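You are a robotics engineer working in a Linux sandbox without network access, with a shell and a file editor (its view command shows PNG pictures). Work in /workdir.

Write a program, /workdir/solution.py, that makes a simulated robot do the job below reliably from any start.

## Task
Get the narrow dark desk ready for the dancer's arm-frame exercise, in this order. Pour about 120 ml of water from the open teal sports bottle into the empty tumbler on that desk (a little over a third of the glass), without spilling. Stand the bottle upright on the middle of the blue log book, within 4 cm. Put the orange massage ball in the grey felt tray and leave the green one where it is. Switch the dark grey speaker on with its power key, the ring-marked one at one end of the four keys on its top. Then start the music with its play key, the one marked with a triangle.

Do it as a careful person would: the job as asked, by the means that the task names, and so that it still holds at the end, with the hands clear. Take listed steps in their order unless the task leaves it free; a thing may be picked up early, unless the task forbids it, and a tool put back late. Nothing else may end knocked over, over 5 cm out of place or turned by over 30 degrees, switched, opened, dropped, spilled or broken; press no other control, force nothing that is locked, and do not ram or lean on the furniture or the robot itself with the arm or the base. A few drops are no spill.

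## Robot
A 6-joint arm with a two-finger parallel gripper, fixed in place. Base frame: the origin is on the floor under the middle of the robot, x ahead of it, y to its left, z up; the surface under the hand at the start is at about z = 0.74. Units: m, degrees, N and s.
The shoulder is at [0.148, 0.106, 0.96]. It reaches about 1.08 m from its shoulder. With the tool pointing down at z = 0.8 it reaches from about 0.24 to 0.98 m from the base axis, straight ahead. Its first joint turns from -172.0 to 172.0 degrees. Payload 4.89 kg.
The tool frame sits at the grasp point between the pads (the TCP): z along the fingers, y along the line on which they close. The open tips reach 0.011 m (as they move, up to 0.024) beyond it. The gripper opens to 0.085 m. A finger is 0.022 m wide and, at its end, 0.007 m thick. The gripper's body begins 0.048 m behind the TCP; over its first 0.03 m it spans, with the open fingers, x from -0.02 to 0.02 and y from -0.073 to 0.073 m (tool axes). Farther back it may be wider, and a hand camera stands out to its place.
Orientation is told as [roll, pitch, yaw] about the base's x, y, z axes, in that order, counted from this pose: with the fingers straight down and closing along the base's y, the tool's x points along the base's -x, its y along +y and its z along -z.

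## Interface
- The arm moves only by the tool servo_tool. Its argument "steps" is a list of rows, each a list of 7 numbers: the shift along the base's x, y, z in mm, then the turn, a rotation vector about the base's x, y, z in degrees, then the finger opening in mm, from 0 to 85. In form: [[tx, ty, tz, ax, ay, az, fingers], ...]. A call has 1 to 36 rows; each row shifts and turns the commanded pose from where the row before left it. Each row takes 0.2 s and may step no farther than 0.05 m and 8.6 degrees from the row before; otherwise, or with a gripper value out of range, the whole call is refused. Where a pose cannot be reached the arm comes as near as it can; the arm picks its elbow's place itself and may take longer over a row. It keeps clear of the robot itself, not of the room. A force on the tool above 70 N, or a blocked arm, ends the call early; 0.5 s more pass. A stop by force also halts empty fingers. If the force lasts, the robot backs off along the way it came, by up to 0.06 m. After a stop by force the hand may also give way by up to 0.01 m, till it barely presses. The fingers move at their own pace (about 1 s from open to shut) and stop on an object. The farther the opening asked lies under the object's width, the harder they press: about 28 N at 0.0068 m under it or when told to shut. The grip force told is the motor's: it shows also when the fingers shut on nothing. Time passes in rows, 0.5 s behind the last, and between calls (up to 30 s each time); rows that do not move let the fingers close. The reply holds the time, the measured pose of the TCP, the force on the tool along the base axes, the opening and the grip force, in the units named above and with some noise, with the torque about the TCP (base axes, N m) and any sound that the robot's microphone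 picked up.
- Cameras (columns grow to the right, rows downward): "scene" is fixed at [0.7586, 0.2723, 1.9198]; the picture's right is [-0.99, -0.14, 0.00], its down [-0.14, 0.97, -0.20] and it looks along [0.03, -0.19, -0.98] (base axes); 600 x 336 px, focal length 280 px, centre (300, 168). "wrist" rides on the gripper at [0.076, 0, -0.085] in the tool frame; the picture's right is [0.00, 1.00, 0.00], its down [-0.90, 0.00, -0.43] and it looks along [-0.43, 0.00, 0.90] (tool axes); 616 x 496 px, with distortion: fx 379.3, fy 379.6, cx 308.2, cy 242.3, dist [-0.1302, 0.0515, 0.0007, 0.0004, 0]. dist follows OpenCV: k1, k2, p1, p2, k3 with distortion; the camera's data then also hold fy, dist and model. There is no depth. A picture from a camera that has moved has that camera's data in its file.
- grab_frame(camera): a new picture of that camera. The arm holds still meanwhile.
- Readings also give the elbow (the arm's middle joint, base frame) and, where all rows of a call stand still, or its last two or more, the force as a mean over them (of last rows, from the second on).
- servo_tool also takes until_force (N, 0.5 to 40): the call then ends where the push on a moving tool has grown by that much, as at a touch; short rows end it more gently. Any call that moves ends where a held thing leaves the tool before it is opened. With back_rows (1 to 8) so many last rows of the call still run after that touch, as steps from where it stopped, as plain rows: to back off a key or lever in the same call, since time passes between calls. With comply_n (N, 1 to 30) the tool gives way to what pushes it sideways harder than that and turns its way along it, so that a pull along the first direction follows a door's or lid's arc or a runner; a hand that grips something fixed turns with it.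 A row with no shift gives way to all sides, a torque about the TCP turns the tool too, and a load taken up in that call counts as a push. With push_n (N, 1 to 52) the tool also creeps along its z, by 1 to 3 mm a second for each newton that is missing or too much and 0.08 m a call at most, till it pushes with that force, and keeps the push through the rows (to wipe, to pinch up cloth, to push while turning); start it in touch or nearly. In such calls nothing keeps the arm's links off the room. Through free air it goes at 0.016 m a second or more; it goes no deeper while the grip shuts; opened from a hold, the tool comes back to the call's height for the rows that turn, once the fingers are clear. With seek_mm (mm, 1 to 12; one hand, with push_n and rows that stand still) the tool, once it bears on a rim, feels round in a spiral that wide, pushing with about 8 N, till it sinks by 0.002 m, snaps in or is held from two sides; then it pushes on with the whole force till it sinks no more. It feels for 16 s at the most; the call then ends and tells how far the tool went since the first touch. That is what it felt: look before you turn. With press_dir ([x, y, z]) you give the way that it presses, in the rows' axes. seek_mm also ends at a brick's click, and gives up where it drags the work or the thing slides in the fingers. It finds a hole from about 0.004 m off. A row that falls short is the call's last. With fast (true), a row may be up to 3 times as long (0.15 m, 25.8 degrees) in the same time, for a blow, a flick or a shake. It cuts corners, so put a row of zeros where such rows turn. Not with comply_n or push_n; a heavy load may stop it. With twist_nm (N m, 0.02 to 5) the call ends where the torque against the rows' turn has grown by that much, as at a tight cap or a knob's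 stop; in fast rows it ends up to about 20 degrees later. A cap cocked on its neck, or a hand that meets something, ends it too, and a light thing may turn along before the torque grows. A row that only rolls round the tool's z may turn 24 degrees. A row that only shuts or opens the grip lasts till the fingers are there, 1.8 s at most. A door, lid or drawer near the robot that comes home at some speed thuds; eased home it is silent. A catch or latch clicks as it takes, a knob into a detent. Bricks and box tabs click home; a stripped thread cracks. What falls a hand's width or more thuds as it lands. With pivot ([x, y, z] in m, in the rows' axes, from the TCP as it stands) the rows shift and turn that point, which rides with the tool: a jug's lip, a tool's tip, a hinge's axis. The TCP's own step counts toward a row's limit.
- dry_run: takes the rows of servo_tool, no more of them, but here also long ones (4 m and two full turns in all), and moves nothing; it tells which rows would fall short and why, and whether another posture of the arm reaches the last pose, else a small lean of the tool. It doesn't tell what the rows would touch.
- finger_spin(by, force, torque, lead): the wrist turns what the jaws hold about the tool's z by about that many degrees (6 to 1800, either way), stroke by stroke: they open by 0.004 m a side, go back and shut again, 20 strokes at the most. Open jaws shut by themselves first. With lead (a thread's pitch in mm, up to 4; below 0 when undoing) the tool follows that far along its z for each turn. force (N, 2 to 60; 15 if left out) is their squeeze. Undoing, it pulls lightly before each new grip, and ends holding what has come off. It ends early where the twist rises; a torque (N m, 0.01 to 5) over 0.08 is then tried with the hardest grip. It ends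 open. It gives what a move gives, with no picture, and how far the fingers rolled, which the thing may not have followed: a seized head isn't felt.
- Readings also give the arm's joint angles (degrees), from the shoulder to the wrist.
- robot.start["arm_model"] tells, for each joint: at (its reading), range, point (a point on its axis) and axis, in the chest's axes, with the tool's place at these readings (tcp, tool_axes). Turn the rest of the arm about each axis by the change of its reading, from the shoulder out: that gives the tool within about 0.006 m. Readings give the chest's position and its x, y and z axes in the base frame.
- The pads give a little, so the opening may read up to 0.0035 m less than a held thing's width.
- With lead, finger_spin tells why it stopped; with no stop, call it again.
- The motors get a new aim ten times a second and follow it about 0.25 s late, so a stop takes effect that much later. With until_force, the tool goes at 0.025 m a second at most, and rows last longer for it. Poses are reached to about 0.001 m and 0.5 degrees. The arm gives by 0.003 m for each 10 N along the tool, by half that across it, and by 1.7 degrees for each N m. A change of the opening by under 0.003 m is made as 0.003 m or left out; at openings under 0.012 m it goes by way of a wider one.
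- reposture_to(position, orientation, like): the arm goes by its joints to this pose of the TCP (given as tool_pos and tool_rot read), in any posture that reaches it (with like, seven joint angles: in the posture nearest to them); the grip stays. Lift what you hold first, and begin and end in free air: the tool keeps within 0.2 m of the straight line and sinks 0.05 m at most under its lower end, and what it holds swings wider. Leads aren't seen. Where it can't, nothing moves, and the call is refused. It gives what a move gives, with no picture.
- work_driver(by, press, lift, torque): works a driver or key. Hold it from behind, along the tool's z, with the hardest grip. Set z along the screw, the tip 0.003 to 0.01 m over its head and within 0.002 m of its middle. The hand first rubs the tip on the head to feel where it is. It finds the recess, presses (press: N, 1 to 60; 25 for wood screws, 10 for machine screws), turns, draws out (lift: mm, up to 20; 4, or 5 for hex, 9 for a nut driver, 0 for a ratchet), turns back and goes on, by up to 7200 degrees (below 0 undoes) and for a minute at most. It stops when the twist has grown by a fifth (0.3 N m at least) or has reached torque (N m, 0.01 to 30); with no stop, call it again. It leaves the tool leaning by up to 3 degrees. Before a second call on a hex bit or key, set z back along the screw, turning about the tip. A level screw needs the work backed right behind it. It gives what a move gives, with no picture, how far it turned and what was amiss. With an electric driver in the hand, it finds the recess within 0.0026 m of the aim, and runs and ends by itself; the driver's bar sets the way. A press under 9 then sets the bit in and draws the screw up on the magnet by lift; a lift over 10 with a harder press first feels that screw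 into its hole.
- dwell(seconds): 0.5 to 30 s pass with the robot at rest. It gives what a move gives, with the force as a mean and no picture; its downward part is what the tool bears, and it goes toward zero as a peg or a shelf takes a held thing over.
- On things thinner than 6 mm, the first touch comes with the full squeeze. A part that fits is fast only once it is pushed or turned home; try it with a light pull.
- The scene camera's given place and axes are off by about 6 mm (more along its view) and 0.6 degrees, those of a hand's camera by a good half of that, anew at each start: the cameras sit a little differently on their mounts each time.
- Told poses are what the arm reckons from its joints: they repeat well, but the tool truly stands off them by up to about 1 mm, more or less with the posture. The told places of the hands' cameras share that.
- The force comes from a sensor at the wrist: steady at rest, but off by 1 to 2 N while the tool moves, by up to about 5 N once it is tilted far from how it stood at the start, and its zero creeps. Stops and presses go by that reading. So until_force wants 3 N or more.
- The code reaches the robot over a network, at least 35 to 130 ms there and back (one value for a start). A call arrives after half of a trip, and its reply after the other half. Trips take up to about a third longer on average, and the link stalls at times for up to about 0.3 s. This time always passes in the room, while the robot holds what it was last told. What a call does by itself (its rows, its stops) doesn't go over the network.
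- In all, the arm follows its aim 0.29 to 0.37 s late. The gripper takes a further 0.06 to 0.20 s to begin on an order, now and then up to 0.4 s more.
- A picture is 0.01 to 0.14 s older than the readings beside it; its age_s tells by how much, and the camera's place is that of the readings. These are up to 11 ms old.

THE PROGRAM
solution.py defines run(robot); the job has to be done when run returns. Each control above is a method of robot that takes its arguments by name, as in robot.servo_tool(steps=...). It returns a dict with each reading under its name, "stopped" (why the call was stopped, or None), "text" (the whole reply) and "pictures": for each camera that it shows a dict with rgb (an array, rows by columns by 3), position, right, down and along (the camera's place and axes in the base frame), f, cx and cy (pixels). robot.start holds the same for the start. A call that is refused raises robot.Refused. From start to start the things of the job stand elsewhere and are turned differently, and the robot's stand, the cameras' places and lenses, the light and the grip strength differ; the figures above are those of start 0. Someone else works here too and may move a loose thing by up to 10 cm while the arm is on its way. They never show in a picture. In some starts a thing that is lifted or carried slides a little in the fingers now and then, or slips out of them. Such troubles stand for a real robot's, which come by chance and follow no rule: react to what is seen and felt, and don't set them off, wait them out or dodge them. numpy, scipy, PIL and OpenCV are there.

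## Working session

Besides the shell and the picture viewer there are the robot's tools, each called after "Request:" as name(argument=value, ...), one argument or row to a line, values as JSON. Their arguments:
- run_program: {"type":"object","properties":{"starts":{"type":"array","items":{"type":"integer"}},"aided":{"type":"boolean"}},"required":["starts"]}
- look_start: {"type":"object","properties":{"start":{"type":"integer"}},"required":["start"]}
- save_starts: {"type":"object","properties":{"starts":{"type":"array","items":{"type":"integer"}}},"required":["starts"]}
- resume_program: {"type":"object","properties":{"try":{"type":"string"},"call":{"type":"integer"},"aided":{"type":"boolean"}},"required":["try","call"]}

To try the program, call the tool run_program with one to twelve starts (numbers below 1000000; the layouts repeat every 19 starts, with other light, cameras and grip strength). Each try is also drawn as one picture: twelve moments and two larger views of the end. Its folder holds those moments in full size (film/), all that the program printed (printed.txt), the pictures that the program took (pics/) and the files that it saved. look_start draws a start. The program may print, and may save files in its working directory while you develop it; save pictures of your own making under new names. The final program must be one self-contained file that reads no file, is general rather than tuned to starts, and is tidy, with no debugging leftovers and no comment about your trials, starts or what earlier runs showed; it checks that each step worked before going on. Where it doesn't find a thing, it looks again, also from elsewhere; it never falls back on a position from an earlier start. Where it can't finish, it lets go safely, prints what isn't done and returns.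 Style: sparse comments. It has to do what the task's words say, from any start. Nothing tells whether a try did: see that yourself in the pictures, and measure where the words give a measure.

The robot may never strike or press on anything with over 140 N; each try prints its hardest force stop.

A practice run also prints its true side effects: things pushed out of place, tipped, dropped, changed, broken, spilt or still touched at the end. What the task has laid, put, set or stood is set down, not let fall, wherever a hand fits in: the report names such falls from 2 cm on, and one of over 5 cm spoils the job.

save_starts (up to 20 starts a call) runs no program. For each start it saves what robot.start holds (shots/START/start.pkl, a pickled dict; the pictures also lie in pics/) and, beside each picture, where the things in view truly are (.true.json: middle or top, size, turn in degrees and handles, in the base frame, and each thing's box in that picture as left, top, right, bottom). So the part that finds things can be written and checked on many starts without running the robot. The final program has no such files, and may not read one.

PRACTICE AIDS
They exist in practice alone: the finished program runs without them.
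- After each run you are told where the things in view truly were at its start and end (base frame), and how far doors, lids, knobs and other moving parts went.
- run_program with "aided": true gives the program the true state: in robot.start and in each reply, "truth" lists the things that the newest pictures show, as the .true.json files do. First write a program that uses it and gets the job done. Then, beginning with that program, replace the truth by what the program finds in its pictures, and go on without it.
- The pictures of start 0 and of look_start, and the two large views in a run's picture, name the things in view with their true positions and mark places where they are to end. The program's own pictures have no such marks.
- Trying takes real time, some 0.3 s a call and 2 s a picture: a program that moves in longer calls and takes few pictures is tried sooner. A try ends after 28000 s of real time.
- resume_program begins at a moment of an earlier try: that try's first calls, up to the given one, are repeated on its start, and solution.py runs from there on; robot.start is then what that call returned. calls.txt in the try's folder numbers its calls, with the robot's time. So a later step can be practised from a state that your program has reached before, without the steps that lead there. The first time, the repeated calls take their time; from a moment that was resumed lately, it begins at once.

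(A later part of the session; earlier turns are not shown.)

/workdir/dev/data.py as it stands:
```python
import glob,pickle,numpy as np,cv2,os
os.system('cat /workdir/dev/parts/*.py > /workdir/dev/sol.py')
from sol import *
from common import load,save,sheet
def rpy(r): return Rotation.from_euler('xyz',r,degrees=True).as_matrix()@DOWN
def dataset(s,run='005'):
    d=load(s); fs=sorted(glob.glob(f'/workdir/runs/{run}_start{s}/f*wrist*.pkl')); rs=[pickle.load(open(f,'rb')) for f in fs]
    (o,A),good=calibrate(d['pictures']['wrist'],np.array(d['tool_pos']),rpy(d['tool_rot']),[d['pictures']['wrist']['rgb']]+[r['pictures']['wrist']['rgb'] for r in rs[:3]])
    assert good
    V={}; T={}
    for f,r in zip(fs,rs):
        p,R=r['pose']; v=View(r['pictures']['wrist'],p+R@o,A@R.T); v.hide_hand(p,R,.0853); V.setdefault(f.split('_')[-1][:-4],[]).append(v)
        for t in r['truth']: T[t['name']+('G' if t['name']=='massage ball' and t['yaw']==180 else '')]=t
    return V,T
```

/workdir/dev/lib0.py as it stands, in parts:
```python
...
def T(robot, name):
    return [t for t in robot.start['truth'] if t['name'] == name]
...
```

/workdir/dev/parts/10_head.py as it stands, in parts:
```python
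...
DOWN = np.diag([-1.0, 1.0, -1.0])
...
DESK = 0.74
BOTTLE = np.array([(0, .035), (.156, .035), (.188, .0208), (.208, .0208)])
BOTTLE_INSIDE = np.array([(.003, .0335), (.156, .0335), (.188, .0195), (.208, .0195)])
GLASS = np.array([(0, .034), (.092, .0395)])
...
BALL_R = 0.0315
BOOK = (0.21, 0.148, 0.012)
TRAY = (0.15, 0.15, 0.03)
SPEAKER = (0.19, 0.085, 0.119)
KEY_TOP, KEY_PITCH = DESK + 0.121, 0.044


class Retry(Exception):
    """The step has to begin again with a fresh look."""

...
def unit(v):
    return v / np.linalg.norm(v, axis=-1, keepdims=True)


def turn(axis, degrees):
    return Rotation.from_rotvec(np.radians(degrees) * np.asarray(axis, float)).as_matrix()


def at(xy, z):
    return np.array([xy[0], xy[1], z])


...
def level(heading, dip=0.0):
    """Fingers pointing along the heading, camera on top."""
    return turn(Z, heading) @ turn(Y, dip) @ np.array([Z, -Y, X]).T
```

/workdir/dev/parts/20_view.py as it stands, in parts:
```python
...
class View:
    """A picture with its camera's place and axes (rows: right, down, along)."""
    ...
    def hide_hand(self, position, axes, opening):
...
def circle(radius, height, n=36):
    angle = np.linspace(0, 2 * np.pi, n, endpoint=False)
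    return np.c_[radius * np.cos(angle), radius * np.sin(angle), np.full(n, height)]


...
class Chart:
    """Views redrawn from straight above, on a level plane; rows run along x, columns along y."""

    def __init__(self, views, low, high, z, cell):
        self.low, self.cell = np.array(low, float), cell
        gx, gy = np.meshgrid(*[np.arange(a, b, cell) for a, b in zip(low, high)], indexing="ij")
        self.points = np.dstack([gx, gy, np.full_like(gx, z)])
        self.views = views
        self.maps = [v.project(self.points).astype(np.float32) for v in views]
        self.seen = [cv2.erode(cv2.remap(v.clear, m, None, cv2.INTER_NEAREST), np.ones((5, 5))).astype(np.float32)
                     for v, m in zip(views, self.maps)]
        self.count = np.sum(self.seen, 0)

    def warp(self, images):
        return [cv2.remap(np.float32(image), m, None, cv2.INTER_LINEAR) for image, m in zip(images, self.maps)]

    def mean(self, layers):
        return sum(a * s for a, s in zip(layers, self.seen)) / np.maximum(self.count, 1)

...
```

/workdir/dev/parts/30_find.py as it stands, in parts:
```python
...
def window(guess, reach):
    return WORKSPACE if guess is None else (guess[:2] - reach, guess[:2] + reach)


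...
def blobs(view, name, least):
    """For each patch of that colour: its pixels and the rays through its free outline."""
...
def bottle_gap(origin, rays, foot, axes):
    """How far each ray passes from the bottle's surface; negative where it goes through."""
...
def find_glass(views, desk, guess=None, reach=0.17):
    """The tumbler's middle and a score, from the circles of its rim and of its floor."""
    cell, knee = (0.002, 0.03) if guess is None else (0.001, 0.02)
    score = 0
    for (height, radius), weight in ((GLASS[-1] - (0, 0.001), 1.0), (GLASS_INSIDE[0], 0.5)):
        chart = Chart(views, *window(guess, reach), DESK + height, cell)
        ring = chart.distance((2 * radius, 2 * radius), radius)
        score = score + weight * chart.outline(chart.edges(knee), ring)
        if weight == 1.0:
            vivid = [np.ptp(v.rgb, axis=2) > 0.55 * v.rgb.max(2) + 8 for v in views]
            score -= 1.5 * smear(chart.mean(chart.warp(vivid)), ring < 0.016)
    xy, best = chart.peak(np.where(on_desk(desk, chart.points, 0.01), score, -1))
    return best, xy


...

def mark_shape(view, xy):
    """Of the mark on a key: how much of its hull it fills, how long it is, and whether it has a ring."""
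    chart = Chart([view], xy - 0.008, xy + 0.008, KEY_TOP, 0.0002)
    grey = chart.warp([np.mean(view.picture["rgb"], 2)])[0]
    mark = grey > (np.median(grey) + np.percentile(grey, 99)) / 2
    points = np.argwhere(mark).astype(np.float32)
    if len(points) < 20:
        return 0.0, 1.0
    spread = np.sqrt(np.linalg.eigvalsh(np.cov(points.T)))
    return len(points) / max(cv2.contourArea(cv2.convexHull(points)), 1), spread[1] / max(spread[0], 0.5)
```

View /workdir/view/a.png

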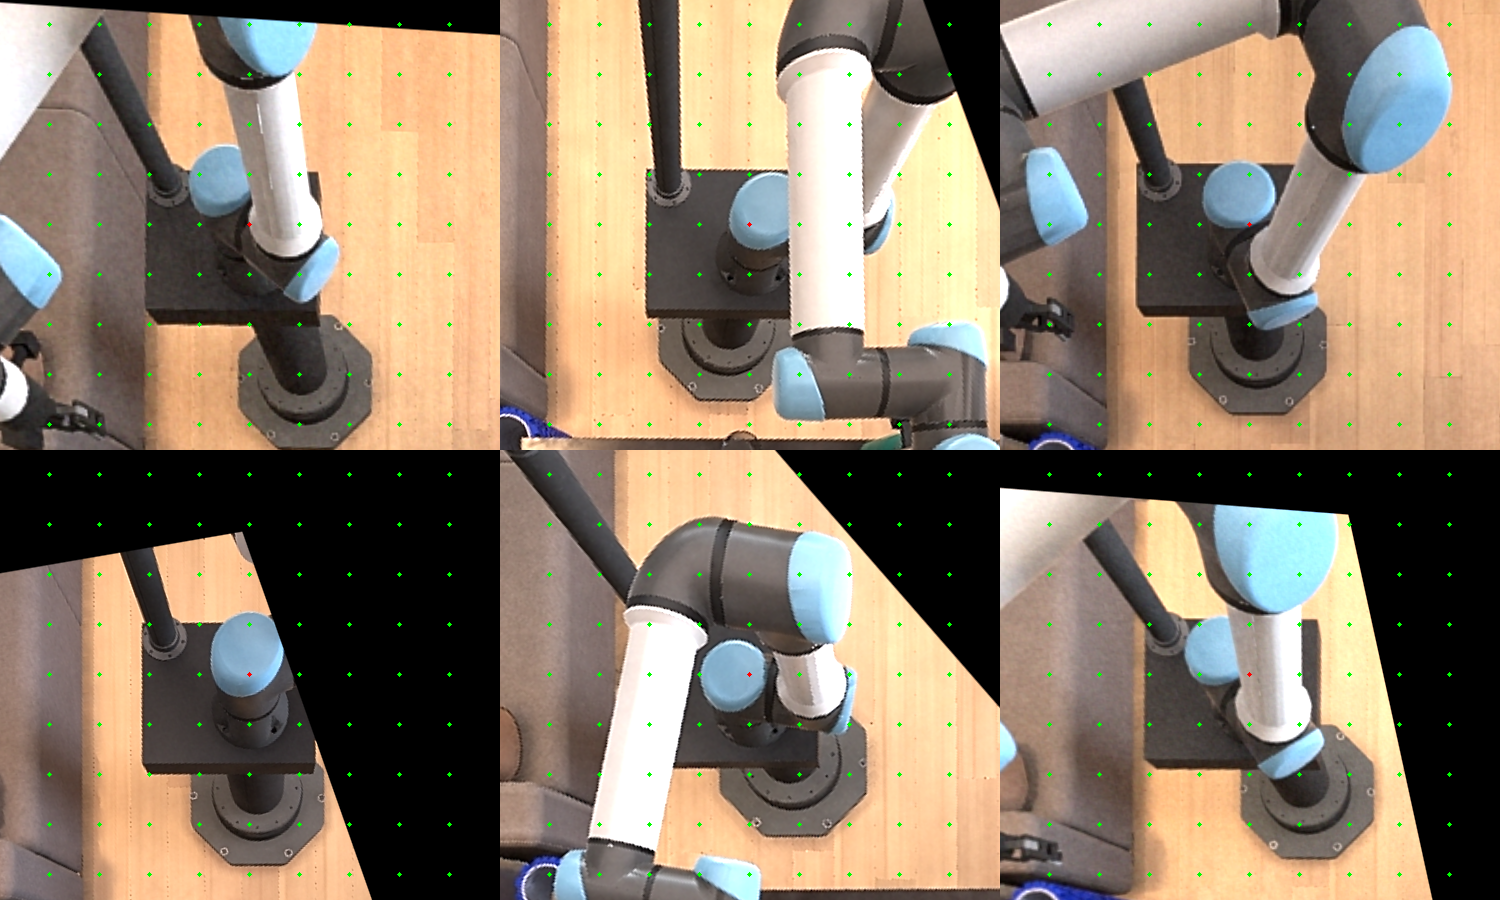

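```bash
cd /workdir/dev; python3 - <<'E'
s=open('parts/20_view.py').read()
s=s.replace("def __init__(self, views, low, high, z, cell):\n        self.low, self.cell = np.array(low, float), cell","def __init__(self, views, low, high, z, cell, quorum=1):\n        self.low, self.cell, self.quorum = np.array(low, float), cell, min(quorum, len(views))")
s=s.replace("np.maximum(self.count, 1)","np.maximum(self.count, self.quorum)")
open('parts/20_view.py','w').write(s)
s=open('parts/30_find.py').read()
s=s.replace("chart = Chart(views, *window(guess, reach), DESK + height, cell)","chart = Chart(views, *window(guess, reach), DESK + height, cell, quorum=2)")
s=s[:s.index("def mark_shape(")]
s+='''def power_first(view, keys):
    """The keys in order from the power key, or None. Its mark and the minus are long, the other two are not."""
    length = []
    for xy in keys:
        grey = Chart([view], xy - 0.008, xy + 0.008, KEY_TOP, 0.0002).warp([view.rgb.mean(2)])[0]
        mark = np.argwhere(grey > (np.median(grey) + np.percentile(grey, 99)) / 2)
        if len(mark) < 20:
            return None
        spread = np.linalg.eigvalsh(np.cov(mark.T))
        length.append(np.sqrt(spread[1] / max(spread[0], 0.25)))
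    for order in ([0, 1, 2, 3], [3, 2, 1, 0]):
        power, play, minus, plus = np.array(length)[order]
        if min(power, minus) > 1.15 * max(play, plus):
            return keys[order]
    return None


def lamp_lit(view, keys, index):
    """Whether the lamp beside that key shines."""
    key, row = keys[index], unit(keys[3] - keys[0])
    chart = Chart([view], key - 0.045, key + 0.045, KEY_TOP - 0.002, 0.0005)
    offset = chart.points[..., :2] - key
    along, across = np.abs(offset @ row), np.abs(offset @ [-row[1], row[0]])
    light = chart.warp([view.rgb.max(2)])[0]
    beside = (along < 0.008) & (across > 0.017) & (across < 0.036) & (chart.count > 0)
    spot = light - cv2.medianBlur(np.uint8(light), 31)
    return np.sum(beside & (light > 190) & (spot > 70)) >= 12


def find_hold(view, position, axes, guess):
    """The held bottle's foot and axes in the tool frame, or None."""
    for _, rays in list(blobs(view, "bottle", 20000))[:1]:
        origin, rays = (view.origin - position) @ axes, rays @ axes

        def pose(x):
            leaning = Rotation.from_rotvec([0, x[3], x[4]]).as_matrix() @ guess[1]
            return x[:3] + guess[0] + (guess[1] - leaning)[:, 2] * GRIP_HEIGHT, leaning

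        def misfit(x):
            return np.r_[bottle_gap(origin, rays, *pose(x - 1)), (x - 1) * [.01, .05, .01, .002, .005]]
        x = np.ones(5)
        for scale in (0.004, 0.0007):
            fit = least_squares(misfit, x, loss="cauchy", f_scale=scale, diff_step=2e-4, x_scale=[1, 1, 1, 15, 15])
            x = fit.x
        if np.mean(np.abs(fit.fun) < 0.0015) > 0.45:
            return pose(x - 1)
    return None


'''
open('parts/30_find.py','w').write(s)
s=open('parts/10_head.py').read()
s=s.replace("KEY_TOP, KEY_PITCH = DESK + 0.121, 0.044\n","KEY_TOP, KEY_PITCH = DESK + 0.121, 0.044\n\nWANTED_ML = 120\nGRIP_HEIGHT = 0.12\n")
open('parts/10_head.py','w').write(s)
E
cat > parts/40_plan.py <<'E'
# ---------------------------------------------------------------- reach and clearance

SHOULDER = np.array([0.06, 0, 0.96])
UPPER_ARM, FOREARM, SIDEWAYS, WRIST, HAND = 0.425, 0.392, 0.134, 0.1, 0.242
JOINT_LOW, JOINT_HIGH = np.array([[-170, -95, 2, -66, -170, -175], [170, 112, 164, 273, 170, 175]])
NOMINAL_HOLD = (-GRIP_HEIGHT * X, level(0).T)
BOTTLE_SKIN = np.concatenate([circle(np.interp(h, *BOTTLE.T) + 0.003 * (h == 0.19), h, 16)
                              for h in (0, .03, .06, .09, .12, .156, .166, .178, .19, .208)])


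def solve_arm(position, axes, flipped):
    """Joint angles in degrees and spheres that cover the links, or None out of reach."""
    wrist = position - HAND * axes[:, 2]
    w = wrist - SHOULDER
    if np.hypot(w[0], w[1]) < SIDEWAYS + 0.03:
        return None
    pan = np.arctan2(w[1], w[0]) - np.arcsin(SIDEWAYS / np.hypot(w[0], w[1]))
    out, left = np.array([np.cos(pan), np.sin(pan), 0]), np.array([-np.sin(pan), np.cos(pan), 0])
    bend = np.arccos(np.clip(axes[:, 2] @ left, -0.9999, 0.9999)) * (-1 if flipped else 1)
    normal = (axes[:, 2] - left * np.cos(bend)) / np.sin(bend)
    pitch = np.arctan2(-normal @ out, -normal[2])
    link = out * np.cos(pitch) - Z * np.sin(pitch)
    k = w - WRIST * link
    cosine = ((k @ out) ** 2 + k[2] ** 2 - UPPER_ARM ** 2 - FOREARM ** 2) / (2 * UPPER_ARM * FOREARM)
    if abs(cosine) > 1:
        return None
    elbow = np.arccos(cosine)
    lift = np.arctan2(k @ out, k[2]) - np.arctan2(FOREARM * np.sin(elbow), UPPER_ARM + FOREARM * cosine)
    roll = np.arctan2(axes[:, 1] @ link, -axes[:, 0] @ link)
    joint = SHOULDER + UPPER_ARM * (out * np.sin(lift) + Z * np.cos(lift))
    knuckle = wrist - WRIST * link
    parts = ((wrist - 0.025 * axes[:, 2], wrist + 0.155 * axes[:, 2], 0.044, 8),
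             (wrist, knuckle - 0.025 * link, 0.046, 4), (knuckle, knuckle - 0.155 * left, 0.048, 5),
             (knuckle - 0.127 * left, joint, 0.052, 9), (joint, joint + 0.14 * left, 0.066, 4))
    spheres = np.concatenate([np.c_[a + np.outer(np.arange(n) / (n - 1), b - a), np.full(n, r)]
                              for a, b, r, n in parts])
    return np.degrees([pan, lift, elbow, lift + elbow - pitch, bend, roll]), spheres


def hand_spheres(opening):
    half = opening / 2
    one = np.array([(0, half + .004, .003, .012), (0, half + .006, -.014, .013), (0, half + .012, -.036, .019),
                    (0, .052, -.06, .023), (0, .02, -.07, .025), (.076, .025, -.1, .024), (.05, .008, -.11, .03)])
    return np.concatenate([one, one * [1, -1, 1, 1]])


class Room:
    """What is known of the desk and of the things on it."""

    def __init__(self):
        self.desk = None
        self.things = {}

    def solids(self, ignore):
        """Rows of x, y, yaw, length, width, corner radius and top."""
        rows = [(0.035, -0.04, 0, 0.27, 0.345, 0, 0.8), (-0.065, -0.165, 0, 0.05, 0.05, 0.025, 3.0),
                (0.06, 0, 0, 0.16, 0.16, 0.08, 1.03)]
        for name, place in self.things.items():
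            if name in ignore:
                continue
            if name == "speaker":
                row = place[3] - place[0]
                rows.append((*place.mean(0), np.degrees(np.arctan2(row[1], row[0])), 0.19, 0.115, 0, KEY_TOP))
            elif name in ("book", "tray"):
                size = BOOK if name == "book" else TRAY
                rows.append((*place, *size[:2], 0, DESK + size[2]))
            else:
                top, r = {"bottle": (0.22, 0.035), "tumbler": GLASS[-1]}.get(name, (2 * BALL_R, BALL_R))
                rows.append((*place, 0, 2 * r, 2 * r, r, DESK + top))
        return np.array(rows)

    def margin(self, poses, flipped, hold=None, ignore=(), opening=0.085):
        """The least room, in metres, along these poses; joints near a limit count as a lack of room."""
        spheres, least = [], np.inf
        hand = hand_spheres(opening if hold is None else 0.07)
        if hold is not None:
            hand = np.r_[hand, np.c_[hold[0] + BOTTLE_SKIN @ hold[1].T, np.zeros(len(BOTTLE_SKIN))]]
        for position, axes in poses:
            solved = solve_arm(position, axes, flipped)
            if solved is None:
                return -1.0
            angles, links = solved
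            spare = min((angles - JOINT_LOW).min(), (JOINT_HIGH - angles).min(), angles[2] - 8, abs(angles[4]) - 15)
            least = min(least, 0.002 * (spare - 2))
            spheres += [links, np.c_[position + hand[:, :3] @ axes.T, hand[:, 3]]]
        x, y, z, radius = np.concatenate(spheres).T
        cx, cy, yaw, length, width, corner, top = self.solids(ignore).T[..., None]
        c, s = np.cos(np.radians(yaw)), np.sin(np.radians(yaw))
        u = np.abs((x - cx) * c + (y - cy) * s) - length / 2 + corner
        v = np.abs((y - cy) * c - (x - cx) * s) - width / 2 + corner
        side = np.hypot(np.maximum(u, 0), np.maximum(v, 0)) + np.minimum(np.maximum(u, v), 0) - corner
        gap = np.hypot(np.maximum(side, 0), np.maximum(z - top, 0)) + np.minimum(np.maximum(side, z - top), 0)
        wall = np.polyval(self.desk[1], y) - x
        surface = np.where(x + radius > np.polyval(self.desk[0], y) - 0.02, z - DESK, 1)
        return min(least, (np.minimum(gap.min(0), np.minimum(wall, surface)) - radius).min())


def between(start, end, n):
    """Poses along the straight way, without the first."""
    swing = Rotation.from_matrix(end[1] @ start[1].T).as_rotvec()
    return [(start[0] + (end[0] - start[0]) * t, Rotation.from_rotvec(swing * t).as_matrix() @ start[1])
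            for t in np.arange(1, n + 1) / n]


def around(start, end, n=8):
    """Poses along a way on which the wrist goes round the robot's base."""
    ends = []
    for position, axes in (start, end):
        w = position - HAND * axes[:, 2] - SHOULDER
        ends.append(np.array([np.arctan2(w[1], w[0]), np.hypot(w[0], w[1])]))
    poses = []
    for k, (position, axes) in enumerate(between(start, end, n)):
        angle, radius = ends[0] + (ends[1] - ends[0]) * (k + 1) / n
        xy = SHOULDER[:2] + radius * np.array([np.cos(angle), np.sin(angle)]) + HAND * axes[:2, 2]
        poses.append((at(xy, position[2]), axes))
    return poses


def bearing(xy):
    return np.degrees(np.arctan2(xy[1] - SHOULDER[1], xy[0] - SHOULDER[0]))


def best_of(options, least=0.004, enough=0.035):
    """Of (room, cost, plan), the plan with enough room at the least cost."""
    options = [o for o in options if o[0] > least]
    if not options:
        raise Retry("no clear way for the arm")
    return max(options, key=lambda o: min(o[0], enough) - o[1])[2]


# ---------------------------------------------------------------- the bottle and its water

def holding_pose(hold, point, place, heading, tip=0.0, dip=0.0):
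    """The tool pose that brings this point of the bottle to that place; a positive tip is to the left."""
    attitude = turn(Z, heading) @ turn(Y, dip) @ turn(X, -tip)
    axes = attitude @ hold[1].T
    return place - attitude @ point - axes @ hold[0], axes


def pouring_pose(hold, glass, heading, side, tilt, floor):
    """The lip over the glass, as low as the rim and the given floor allow."""
    short, (top, lip) = 0.008, BOTTLE[-1]
    height = np.linspace(0, top, 105)
    wider = np.interp(height, *BOTTLE.T) + 0.003 * (np.abs(height - 0.19) < 0.003) - lip
    c, s = np.cos(np.radians(tilt)), np.sin(np.radians(tilt))
    back, drop = short + (top - height) * s - wider * c, (top - height) * c + wider * s
    z = max(DESK + GLASS[-1, 0] + 0.009 + drop[back < GLASS[-1, 1] + 0.007].max(), floor + drop.max())
    place = at(glass, z) - turn(Z, heading) @ Y * side * short
    return holding_pose(hold, np.array([0, side * lip, top]), place, heading, side * tilt)


def retained(tilt):
    """The millilitres that the bottle can keep at this tilt."""
    height, step = np.linspace(BOTTLE_INSIDE[0, 0], BOTTLE_INSIDE[-1, 0], 400, retstep=True)
    radius = np.interp(height, *BOTTLE_INSIDE.T)
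    dry = np.clip((radius[-1] - (height[-1] - height) / np.tan(np.radians(tilt))) / radius, -1, 1)
    return 1e6 * step * np.sum(radius ** 2 * (np.arccos(dry) - dry * np.sqrt(1 - dry ** 2)))


def tilt_for(millilitres):
    tilts = np.arange(96.0, 30.0, -0.5)
    return float(np.interp(millilitres, [retained(t) for t in tilts], tilts))


E
cat > parts/50_arm.py <<'E'
# ---------------------------------------------------------------- the arm

class Arm:
    def __init__(self, robot):
        self.robot, self.reading = robot, robot.start
        self.aim = self.pose
        self.fingers = 85.0
        self.flipped = False
        self.gripping = False
        self.mount = None

    @property
    def pose(self):
        turned = Rotation.from_euler("xyz", self.reading["tool_rot"], degrees=True).as_matrix()
        return np.array(self.reading["tool_pos"], float), turned @ DOWN

    @property
    def opening(self):
        return self.reading["opening"]

    def send(self, poses, **options):
        """One servo call; True where it ended at a touch that was asked for."""
        rows = []
        for position, axes in poses:
            swing = Rotation.from_matrix(axes @ self.aim[1].T).as_rotvec(degrees=True)
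            rows.append([float(k) for k in (*(position - self.aim[0]) * 1000, *swing, self.fingers)])
            self.aim = position, axes
        self.reading = self.robot.servo_tool(steps=rows, **options)
        stopped = self.reading["stopped"]
        off = np.linalg.norm(self.pose[0] - self.aim[0])
        skew = Rotation.from_matrix(self.pose[1] @ self.aim[1].T).magnitude()
        if stopped or off > 0.004 or skew > 0.03:
            self.aim = self.pose
        if self.gripping and self.opening < 0.045:
            self.gripping = False
            raise Retry("the thing slipped out of the fingers")
        if stopped and "until_force" in options and "force" in stopped:
            return True
        if stopped or off > 0.012 or skew > 0.08:
            raise Retry(stopped or "the arm fell short")
        return False

    def move(self, *waypoints, step=0.04, swing=7.0, **options):
        """Through the waypoints, easing in and out, by at most step metres and swing degrees a row."""
        points = [self.aim, *waypoints]
        lengths = [max(np.linalg.norm(b[0] - a[0]) / step,
                       np.degrees(Rotation.from_matrix(b[1] @ a[1].T).magnitude()) / swing, 1e-6)
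                   for a, b in zip(points, points[1:])]
        marks, done = np.r_[0, np.cumsum(lengths)], 0.0
        while done < marks[-1] - 1e-9:
            span = min(marks[-1] - done, 32.0)
            n = 1 if span < 0.3 else int(np.ceil(span)) + 2
            pace = np.minimum(np.minimum(np.arange(1, n + 1), np.arange(n, 0, -1)), 3)
            poses = []
            for t in done + span * np.cumsum(pace) / pace.sum():
                k = min(np.searchsorted(marks, t) - 1, len(lengths) - 1)
                share = (t - marks[k]) / lengths[k]
                a, b = points[k], points[k + 1]
                part = Rotation.from_matrix(b[1] @ a[1].T).as_rotvec() * share
                poses.append((a[0] + (b[0] - a[0]) * share, Rotation.from_rotvec(part).as_matrix() @ a[1]))
            if self.send(poses, **options):
                return True
            done += span
        return False

    def shift(self, offset, **options):
        return self.move((self.aim[0] + offset, self.aim[1]), **options)

    def touch(self, depth, force):
        """Slowly down, by depth at most; True at a touch."""
        n = int(np.ceil(depth / 0.002))
        rows = between(self.aim, (self.aim[0] - depth * Z, self.aim[1]), n)
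        return any(self.send(rows[k:k + 36], until_force=force) for k in range(0, n, 36))

    def grip(self, millimetres):
        self.fingers, self.gripping = millimetres, False
        self.send([self.aim])
        for _ in range(4):
            before = self.opening
            self.rest(0.5)
            if abs(self.opening - before) < 0.0005:
                break

    def rest(self, seconds):
        """Hold still; gives the mean upward force."""
        self.reading = self.robot.dwell(seconds=seconds)
        return self.reading["mean force"][2]

    def picture(self):
        self.rest(0.5)
        return self.robot.grab_frame(camera="wrist")["pictures"]["wrist"], self.pose, self.opening

    def view(self, picture, pose, opening):
        view = View(picture, pose[0] + pose[1] @ self.mount[0], self.mount[1] @ pose[1].T)
        view.hide_hand(*pose, opening)
        return view

    def look(self):
        return self.view(*self.picture())

    def change_posture(self, flipped):
        """Between fingers-down work and level work with the wrist turned over, high above the desk."""
        if flipped == self.flipped:
            return
        stations = {False: (np.array([0.5, 0, 1.2]), DOWN), True: (np.array([0.62, 0.1, 1.15]), level(10))}
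        self.move(*around(self.aim, stations[self.flipped]))
        position, axes = stations[flipped]
        angles = np.insert(solve_arm(position, axes, flipped)[0], 2, 0)
        with warnings.catch_warnings():
            warnings.simplefilter("ignore")
            orientation = Rotation.from_matrix(axes @ DOWN).as_euler("xyz", degrees=True)
        self.reading = self.robot.reposture_to(position=position.tolist(), orientation=orientation.tolist(),
                                               like=angles.tolist())
        self.aim, self.flipped = self.pose, self.reading["joint angles"][5] < 0
        if self.flipped != flipped:
            raise Retry("the wrist did not turn over")


E
```

```text
(no output)
```

```bash
cd /workdir && ls dev dev/parts runs && cat dev/build.sh && cat dev/parts/10_head.py dev/parts/20_view.py
```

```text
dev:
build.sh
common.py
data.py
e1.py
e2.py
e3.py
e4.py
fitfingers.py
geo.py
lib0.py
parts
sol.py
t.py
t2.py

dev/parts:
10_head.py
20_view.py
30_find.py
40_plan.py
50_arm.py

runs:
002_start0
003_start0
004_start0
005_start0
005_start1
005_start2
005_start3
005_start4
005_start5
005_start6
005_start7
005_start8
005_start9
#!/bin/bash
cd /workdir/dev; cat parts/*.py > sol.py; if [ -n "$1" ]; then cat sol.py $1 > ../solution.py; else cp sol.py ../solution.py; fi
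"""Pour water, stand the bottle on the log book, put the orange ball away, start the speaker."""
import warnings

import cv2
import numpy as np
from scipy.ndimage import map_coordinates
from scipy.optimize import least_squares
from scipy.spatial.transform import Rotation

X, Y, Z = np.eye(3)
DOWN = np.diag([-1.0, 1.0, -1.0])

# Sizes of the things, in metres. Profiles are (height, radius).
DESK = 0.74
BOTTLE = np.array([(0, .035), (.156, .035), (.188, .0208), (.208, .0208)])
BOTTLE_INSIDE = np.array([(.003, .0335), (.156, .0335), (.188, .0195), (.208, .0195)])
GLASS = np.array([(0, .034), (.092, .0395)])
GLASS_INSIDE = np.array([(.009, .0315), (.092, .0373)])
BALL_R = 0.0315
BOOK = (0.21, 0.148, 0.012)
TRAY = (0.15, 0.15, 0.03)
SPEAKER = (0.19, 0.085, 0.119)
KEY_TOP, KEY_PITCH = DESK + 0.121, 0.044

WANTED_ML = 120
GRIP_HEIGHT = 0.12


class Retry(Exception):
    """The step has to begin again with a fresh look."""


class GiveUp(Exception):
    """The step cannot be done."""


def unit(v):
    return v / np.linalg.norm(v, axis=-1, keepdims=True)


def turn(axis, degrees):
    return Rotation.from_rotvec(np.radians(degrees) * np.asarray(axis, float)).as_matrix()


def at(xy, z):
    return np.array([xy[0], xy[1], z])


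def apart(a, b):
    return float(np.hypot(a[0] - b[0], a[1] - b[1]))


def pointing_down(yaw):
    return turn(Z, yaw) @ DOWN


def level(heading, dip=0.0):
    """Fingers pointing along the heading, camera on top."""
    return turn(Z, heading) @ turn(Y, dip) @ np.array([Z, -Y, X]).T


# ---------------------------------------------------------------- pictures

class View:
    """A picture with its camera's place and axes (rows: right, down, along)."""

    def __init__(self, picture, origin, axes):
        self.picture, self.origin, self.axes = picture, origin, axes
        self.rgb = cv2.GaussianBlur(np.asarray(picture["rgb"], np.float32), (0, 0), 0.8)
        self.lens = np.array([[picture["f"], 0, picture["cx"]],
                              [0, picture.get("fy", picture["f"]), picture["cy"]], [0, 0, 1.0]])
        self.dist = np.array(picture.get("dist", np.zeros(5)), float)
        self.clear = np.ones(self.rgb.shape[:2], np.uint8)

    def project(self, points, shift=np.zeros(6)):
        """Pixels of points; shift moves and turns the camera in its own axes."""
        c = (np.asarray(points) - self.origin) @ self.axes.T - shift[:3]
        c = c @ Rotation.from_rotvec(shift[3:]).as_matrix().T
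        x, y = np.moveaxis(c[..., :2] / np.maximum(c[..., 2:], 1e-4), -1, 0)
        r = np.minimum(x * x + y * y, 3.0)
        k1, k2, p1, p2, k3 = self.dist
        xy = np.stack([x * k + 2 * p1 * x * y + p2 * (r + 2 * x * x),
                       y * k + p1 * (r + 2 * y * y) + 2 * p2 * x * y], -1)
        return xy * self.lens.diagonal()[:2] + self.lens[:2, 2]

    def rays(self, pixels):
        xy = cv2.undistortPointsIter(np.asarray(pixels, float).reshape(-1, 1, 2), self.lens, self.dist,
                                     None, None, (cv2.TERM_CRITERIA_COUNT, 20, 0)).reshape(-1, 2)
        return unit(np.c_[xy, np.ones(len(xy))] @ self.axes)

    def on_plane(self, pixels, z):
        d = self.rays(pixels)
        return self.origin + d * ((z - self.origin[2]) / np.minimum(d[:, 2:], -1e-6))

    def sees(self, points):
        return sample(self.clear, self.project(points), 0) > 0

    def colour(self, name):
        """Mask of the pixels that have the named thing's colour."""
        hue, saturation, value = cv2.split(cv2.cvtColor(self.rgb, cv2.COLOR_RGB2HSV))
        low, high, least, bright = {"bottle": (148, 200, .3, 22), "green ball": (85, 147, .3, 45),
                                    "orange ball": (8, 40, .66, 85), "book": (208, 258, .26, 35)}[name]
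        mask = (hue > low) & (hue < high) & (saturation > least) & (value > bright)
        return cv2.morphologyEx(mask.astype(np.uint8), cv2.MORPH_OPEN, np.ones((3, 3)))

    def hide_hand(self, position, axes, opening):
        inner, tip = opening / 2 - 0.001, 0.011 + (0.085 - opening) * 0.25
        pad = [(x, inner + y, z) for x in (-.012, .012) for y in (0, .012) for z in (tip - .04, tip)]
        link = [(x, y, z) for x in (-.018, .018)
                for y, z in ((inner + .004, tip - .036), (inner + .026, tip - .033), (.075, -.04), (.02, -.06))]
        palm = [(x, y, -.048) for x in (-.02, .014) for y in (0, .04)]
        for side in (-1, 1):
            for part in (pad, link, palm):
                pixels = self.project(position + (np.array(part) * [1, side, 1]) @ axes.T)
                cv2.fillConvexPoly(self.clear, cv2.convexHull(pixels.astype(np.int32)), 0)

    def hide(self, profile, foot, axes=np.eye(3), margin=0.002):
        """Mark the part of the picture that a round thing covers."""
        for band in zip(profile, profile[1:]):
            rings = np.concatenate([circle(r + margin, h) for h, r in band]) @ axes.T + foot
            if ((rings - self.origin) @ self.axes[2]).min() > 0.01:
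                cv2.fillConvexPoly(self.clear, cv2.convexHull(self.project(rings).astype(np.int32)), 0)


def circle(radius, height, n=36):
    angle = np.linspace(0, 2 * np.pi, n, endpoint=False)
    return np.c_[radius * np.cos(angle), radius * np.sin(angle), np.full(n, height)]


def sample(image, pixels, order=1):
    return map_coordinates(image, [pixels[..., 1], pixels[..., 0]], order=order)


def calibrate(picture, position, axes, images):
    """The hand camera's place and axes in the tool frame, from the light strips on the open pads."""
    view = View(picture, (np.array(picture["position"]) - position) @ axes,
                np.array([picture["right"], picture["down"], picture["along"]]) @ axes)
    top, low, inner, outer, root, tip = .01076, .0083, .0442, .0494, -.0273, .0084
    points, ahead, light = [], [], []
    for s in (-1, 1):
        for a, b, side, n in (((top, inner, root + .002), (top, inner, tip - .002), Y, 12),
                              ((top, outer, root + .002), (top, outer, root + .022), -Y, 10),
                              ((low, inner + .001, root), (low, outer - .001, root), X, 5),
                              ((top, inner + .001, tip), (top, outer - .001, tip), -Z, 4)):
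            line = np.linspace(a, b, n)
            points.append(line * [1, s, 1])
            ahead.append((line + 1e-4 * unit(line[1] - line[0])) * [1, s, 1])
            light.append((line + 1e-4 * side) * [1, s, 1])
    points, ahead, light = map(np.concatenate, (points, ahead, light))
    pixels = view.project(points)
    normal = unit(view.project(ahead) - pixels)[:, ::-1] * [-1, 1]
    normal *= np.sign(((view.project(light) - pixels) * normal).sum(1))[:, None]
    grey = np.log(np.median([np.mean(image, 2) for image in images], 0) + 8)

    def contrast(image, where, width):
        return sample(image, where + width * normal) - sample(image, where - width * normal)

    steps = np.arange(-0.018, 0.0181, 0.0012)
    shifts = np.array(np.meshgrid(steps[3:-3], steps[3:-3], steps)).reshape(3, -1).T
    where = view.project(points - (shifts @ view.axes)[:, None])
    score = np.clip(contrast(cv2.GaussianBlur(grey, (0, 0), 2.5), where, 2), -.2, .2).mean(1)
    shift = np.r_[shifts[score.argmax()], 0, 0, 0]
    grey = cv2.GaussianBlur(grey, (0, 0), 1)
    for reach in (8, 5, 2.5):
        where = view.project(points, shift) + np.arange(-reach, reach, .25)[:, None, None] * normal
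        strength = contrast(grey, where, 0.7)
        edge, found = where[strength.argmax(0), np.arange(len(points))], strength.max(0) > 0.04

        def misfit(x):
            off = ((view.project(points, x) - edge) * normal).sum(1)
            return np.r_[off[found] / 0.5, x[:3] / 0.005, x[3:] / 0.006]
        fit = least_squares(misfit, shift, loss="soft_l1", x_scale=0.001)
        shift = fit.x
    good = np.sum(np.abs(fit.fun[:-6]) < 2) > 0.6 * len(points)
    return (view.origin + shift[:3] @ view.axes, Rotation.from_rotvec(shift[3:]).as_matrix() @ view.axes), good


class Chart:
    """Views redrawn from straight above, on a level plane; rows run along x, columns along y."""

    def __init__(self, views, low, high, z, cell, quorum=1):
        self.low, self.cell, self.quorum = np.array(low, float), cell, min(quorum, len(views))
        gx, gy = np.meshgrid(*[np.arange(a, b, cell) for a, b in zip(low, high)], indexing="ij")
        self.points = np.dstack([gx, gy, np.full_like(gx, z)])
        self.views = views
        self.maps = [v.project(self.points).astype(np.float32) for v in views]
        self.seen = [cv2.erode(cv2.remap(v.clear, m, None, cv2.INTER_NEAREST), np.ones((5, 5))).astype(np.float32)
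                     for v, m in zip(views, self.maps)]
        self.count = np.sum(self.seen, 0)

    def warp(self, images):
        return [cv2.remap(np.float32(image), m, None, cv2.INTER_LINEAR) for image, m in zip(images, self.maps)]

    def mean(self, layers):
        return sum(a * s for a, s in zip(layers, self.seen)) / np.maximum(self.count, self.quorum)

    def edges(self, knee):
        """Edge strength and direction, as the cosine and sine of twice the angle."""
        cosine, sine = [], []
        for image in self.warp([np.log(v.rgb + 10) for v in self.views]):
            gx, gy = cv2.Sobel(image, -1, 0, 1) / 8, cv2.Sobel(image, -1, 1, 0) / 8
            total = (gx * gx + gy * gy).mean(2) + knee ** 2
            cosine.append((gx * gx - gy * gy).mean(2) / total)
            sine.append((2 * gx * gy).mean(2) / total)
        return self.mean(cosine), self.mean(sine)

    def distance(self, size, corner, yaw=0.0, margin=0.02):
        """Signed distance to a rounded rectangle, as a kernel."""
        n = int((np.hypot(*size[:2]) / 2 + margin) / self.cell)
        grid = np.dstack(np.mgrid[-n:n + 1, -n:n + 1]) * self.cell @ turn(Z, yaw)[:2, :2]
        q = np.abs(grid) - np.array(size[:2]) / 2 + corner
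        return (np.linalg.norm(np.maximum(q, 0), axis=2) + np.minimum(q.max(2), 0) - corner).astype(np.float32)

    def outline(self, edges, distance):
        """How well the edges follow a shape's outline, for each place of the shape."""
        gx, gy = np.gradient(distance / self.cell)
        band = np.exp(-0.5 * (distance / max(self.cell, 0.001)) ** 2)
        return smear(edges[0], band * (gx * gx - gy * gy), band) + smear(edges[1], band * 2 * gx * gy, band)

    def peak(self, score):
        i, j = np.unravel_index(np.argmax(score), score.shape)
        return self.points[i, j, :2], float(score[i, j])

    def near(self, xy, radius):
        return np.linalg.norm(self.points[..., :2] - xy[:2], axis=2) < radius


def smear(image, kernel, weight=None):
    total = np.sum(kernel if weight is None else weight)
    return cv2.filter2D(np.float32(image), -1, np.float32(kernel / total), borderType=cv2.BORDER_CONSTANT)
```

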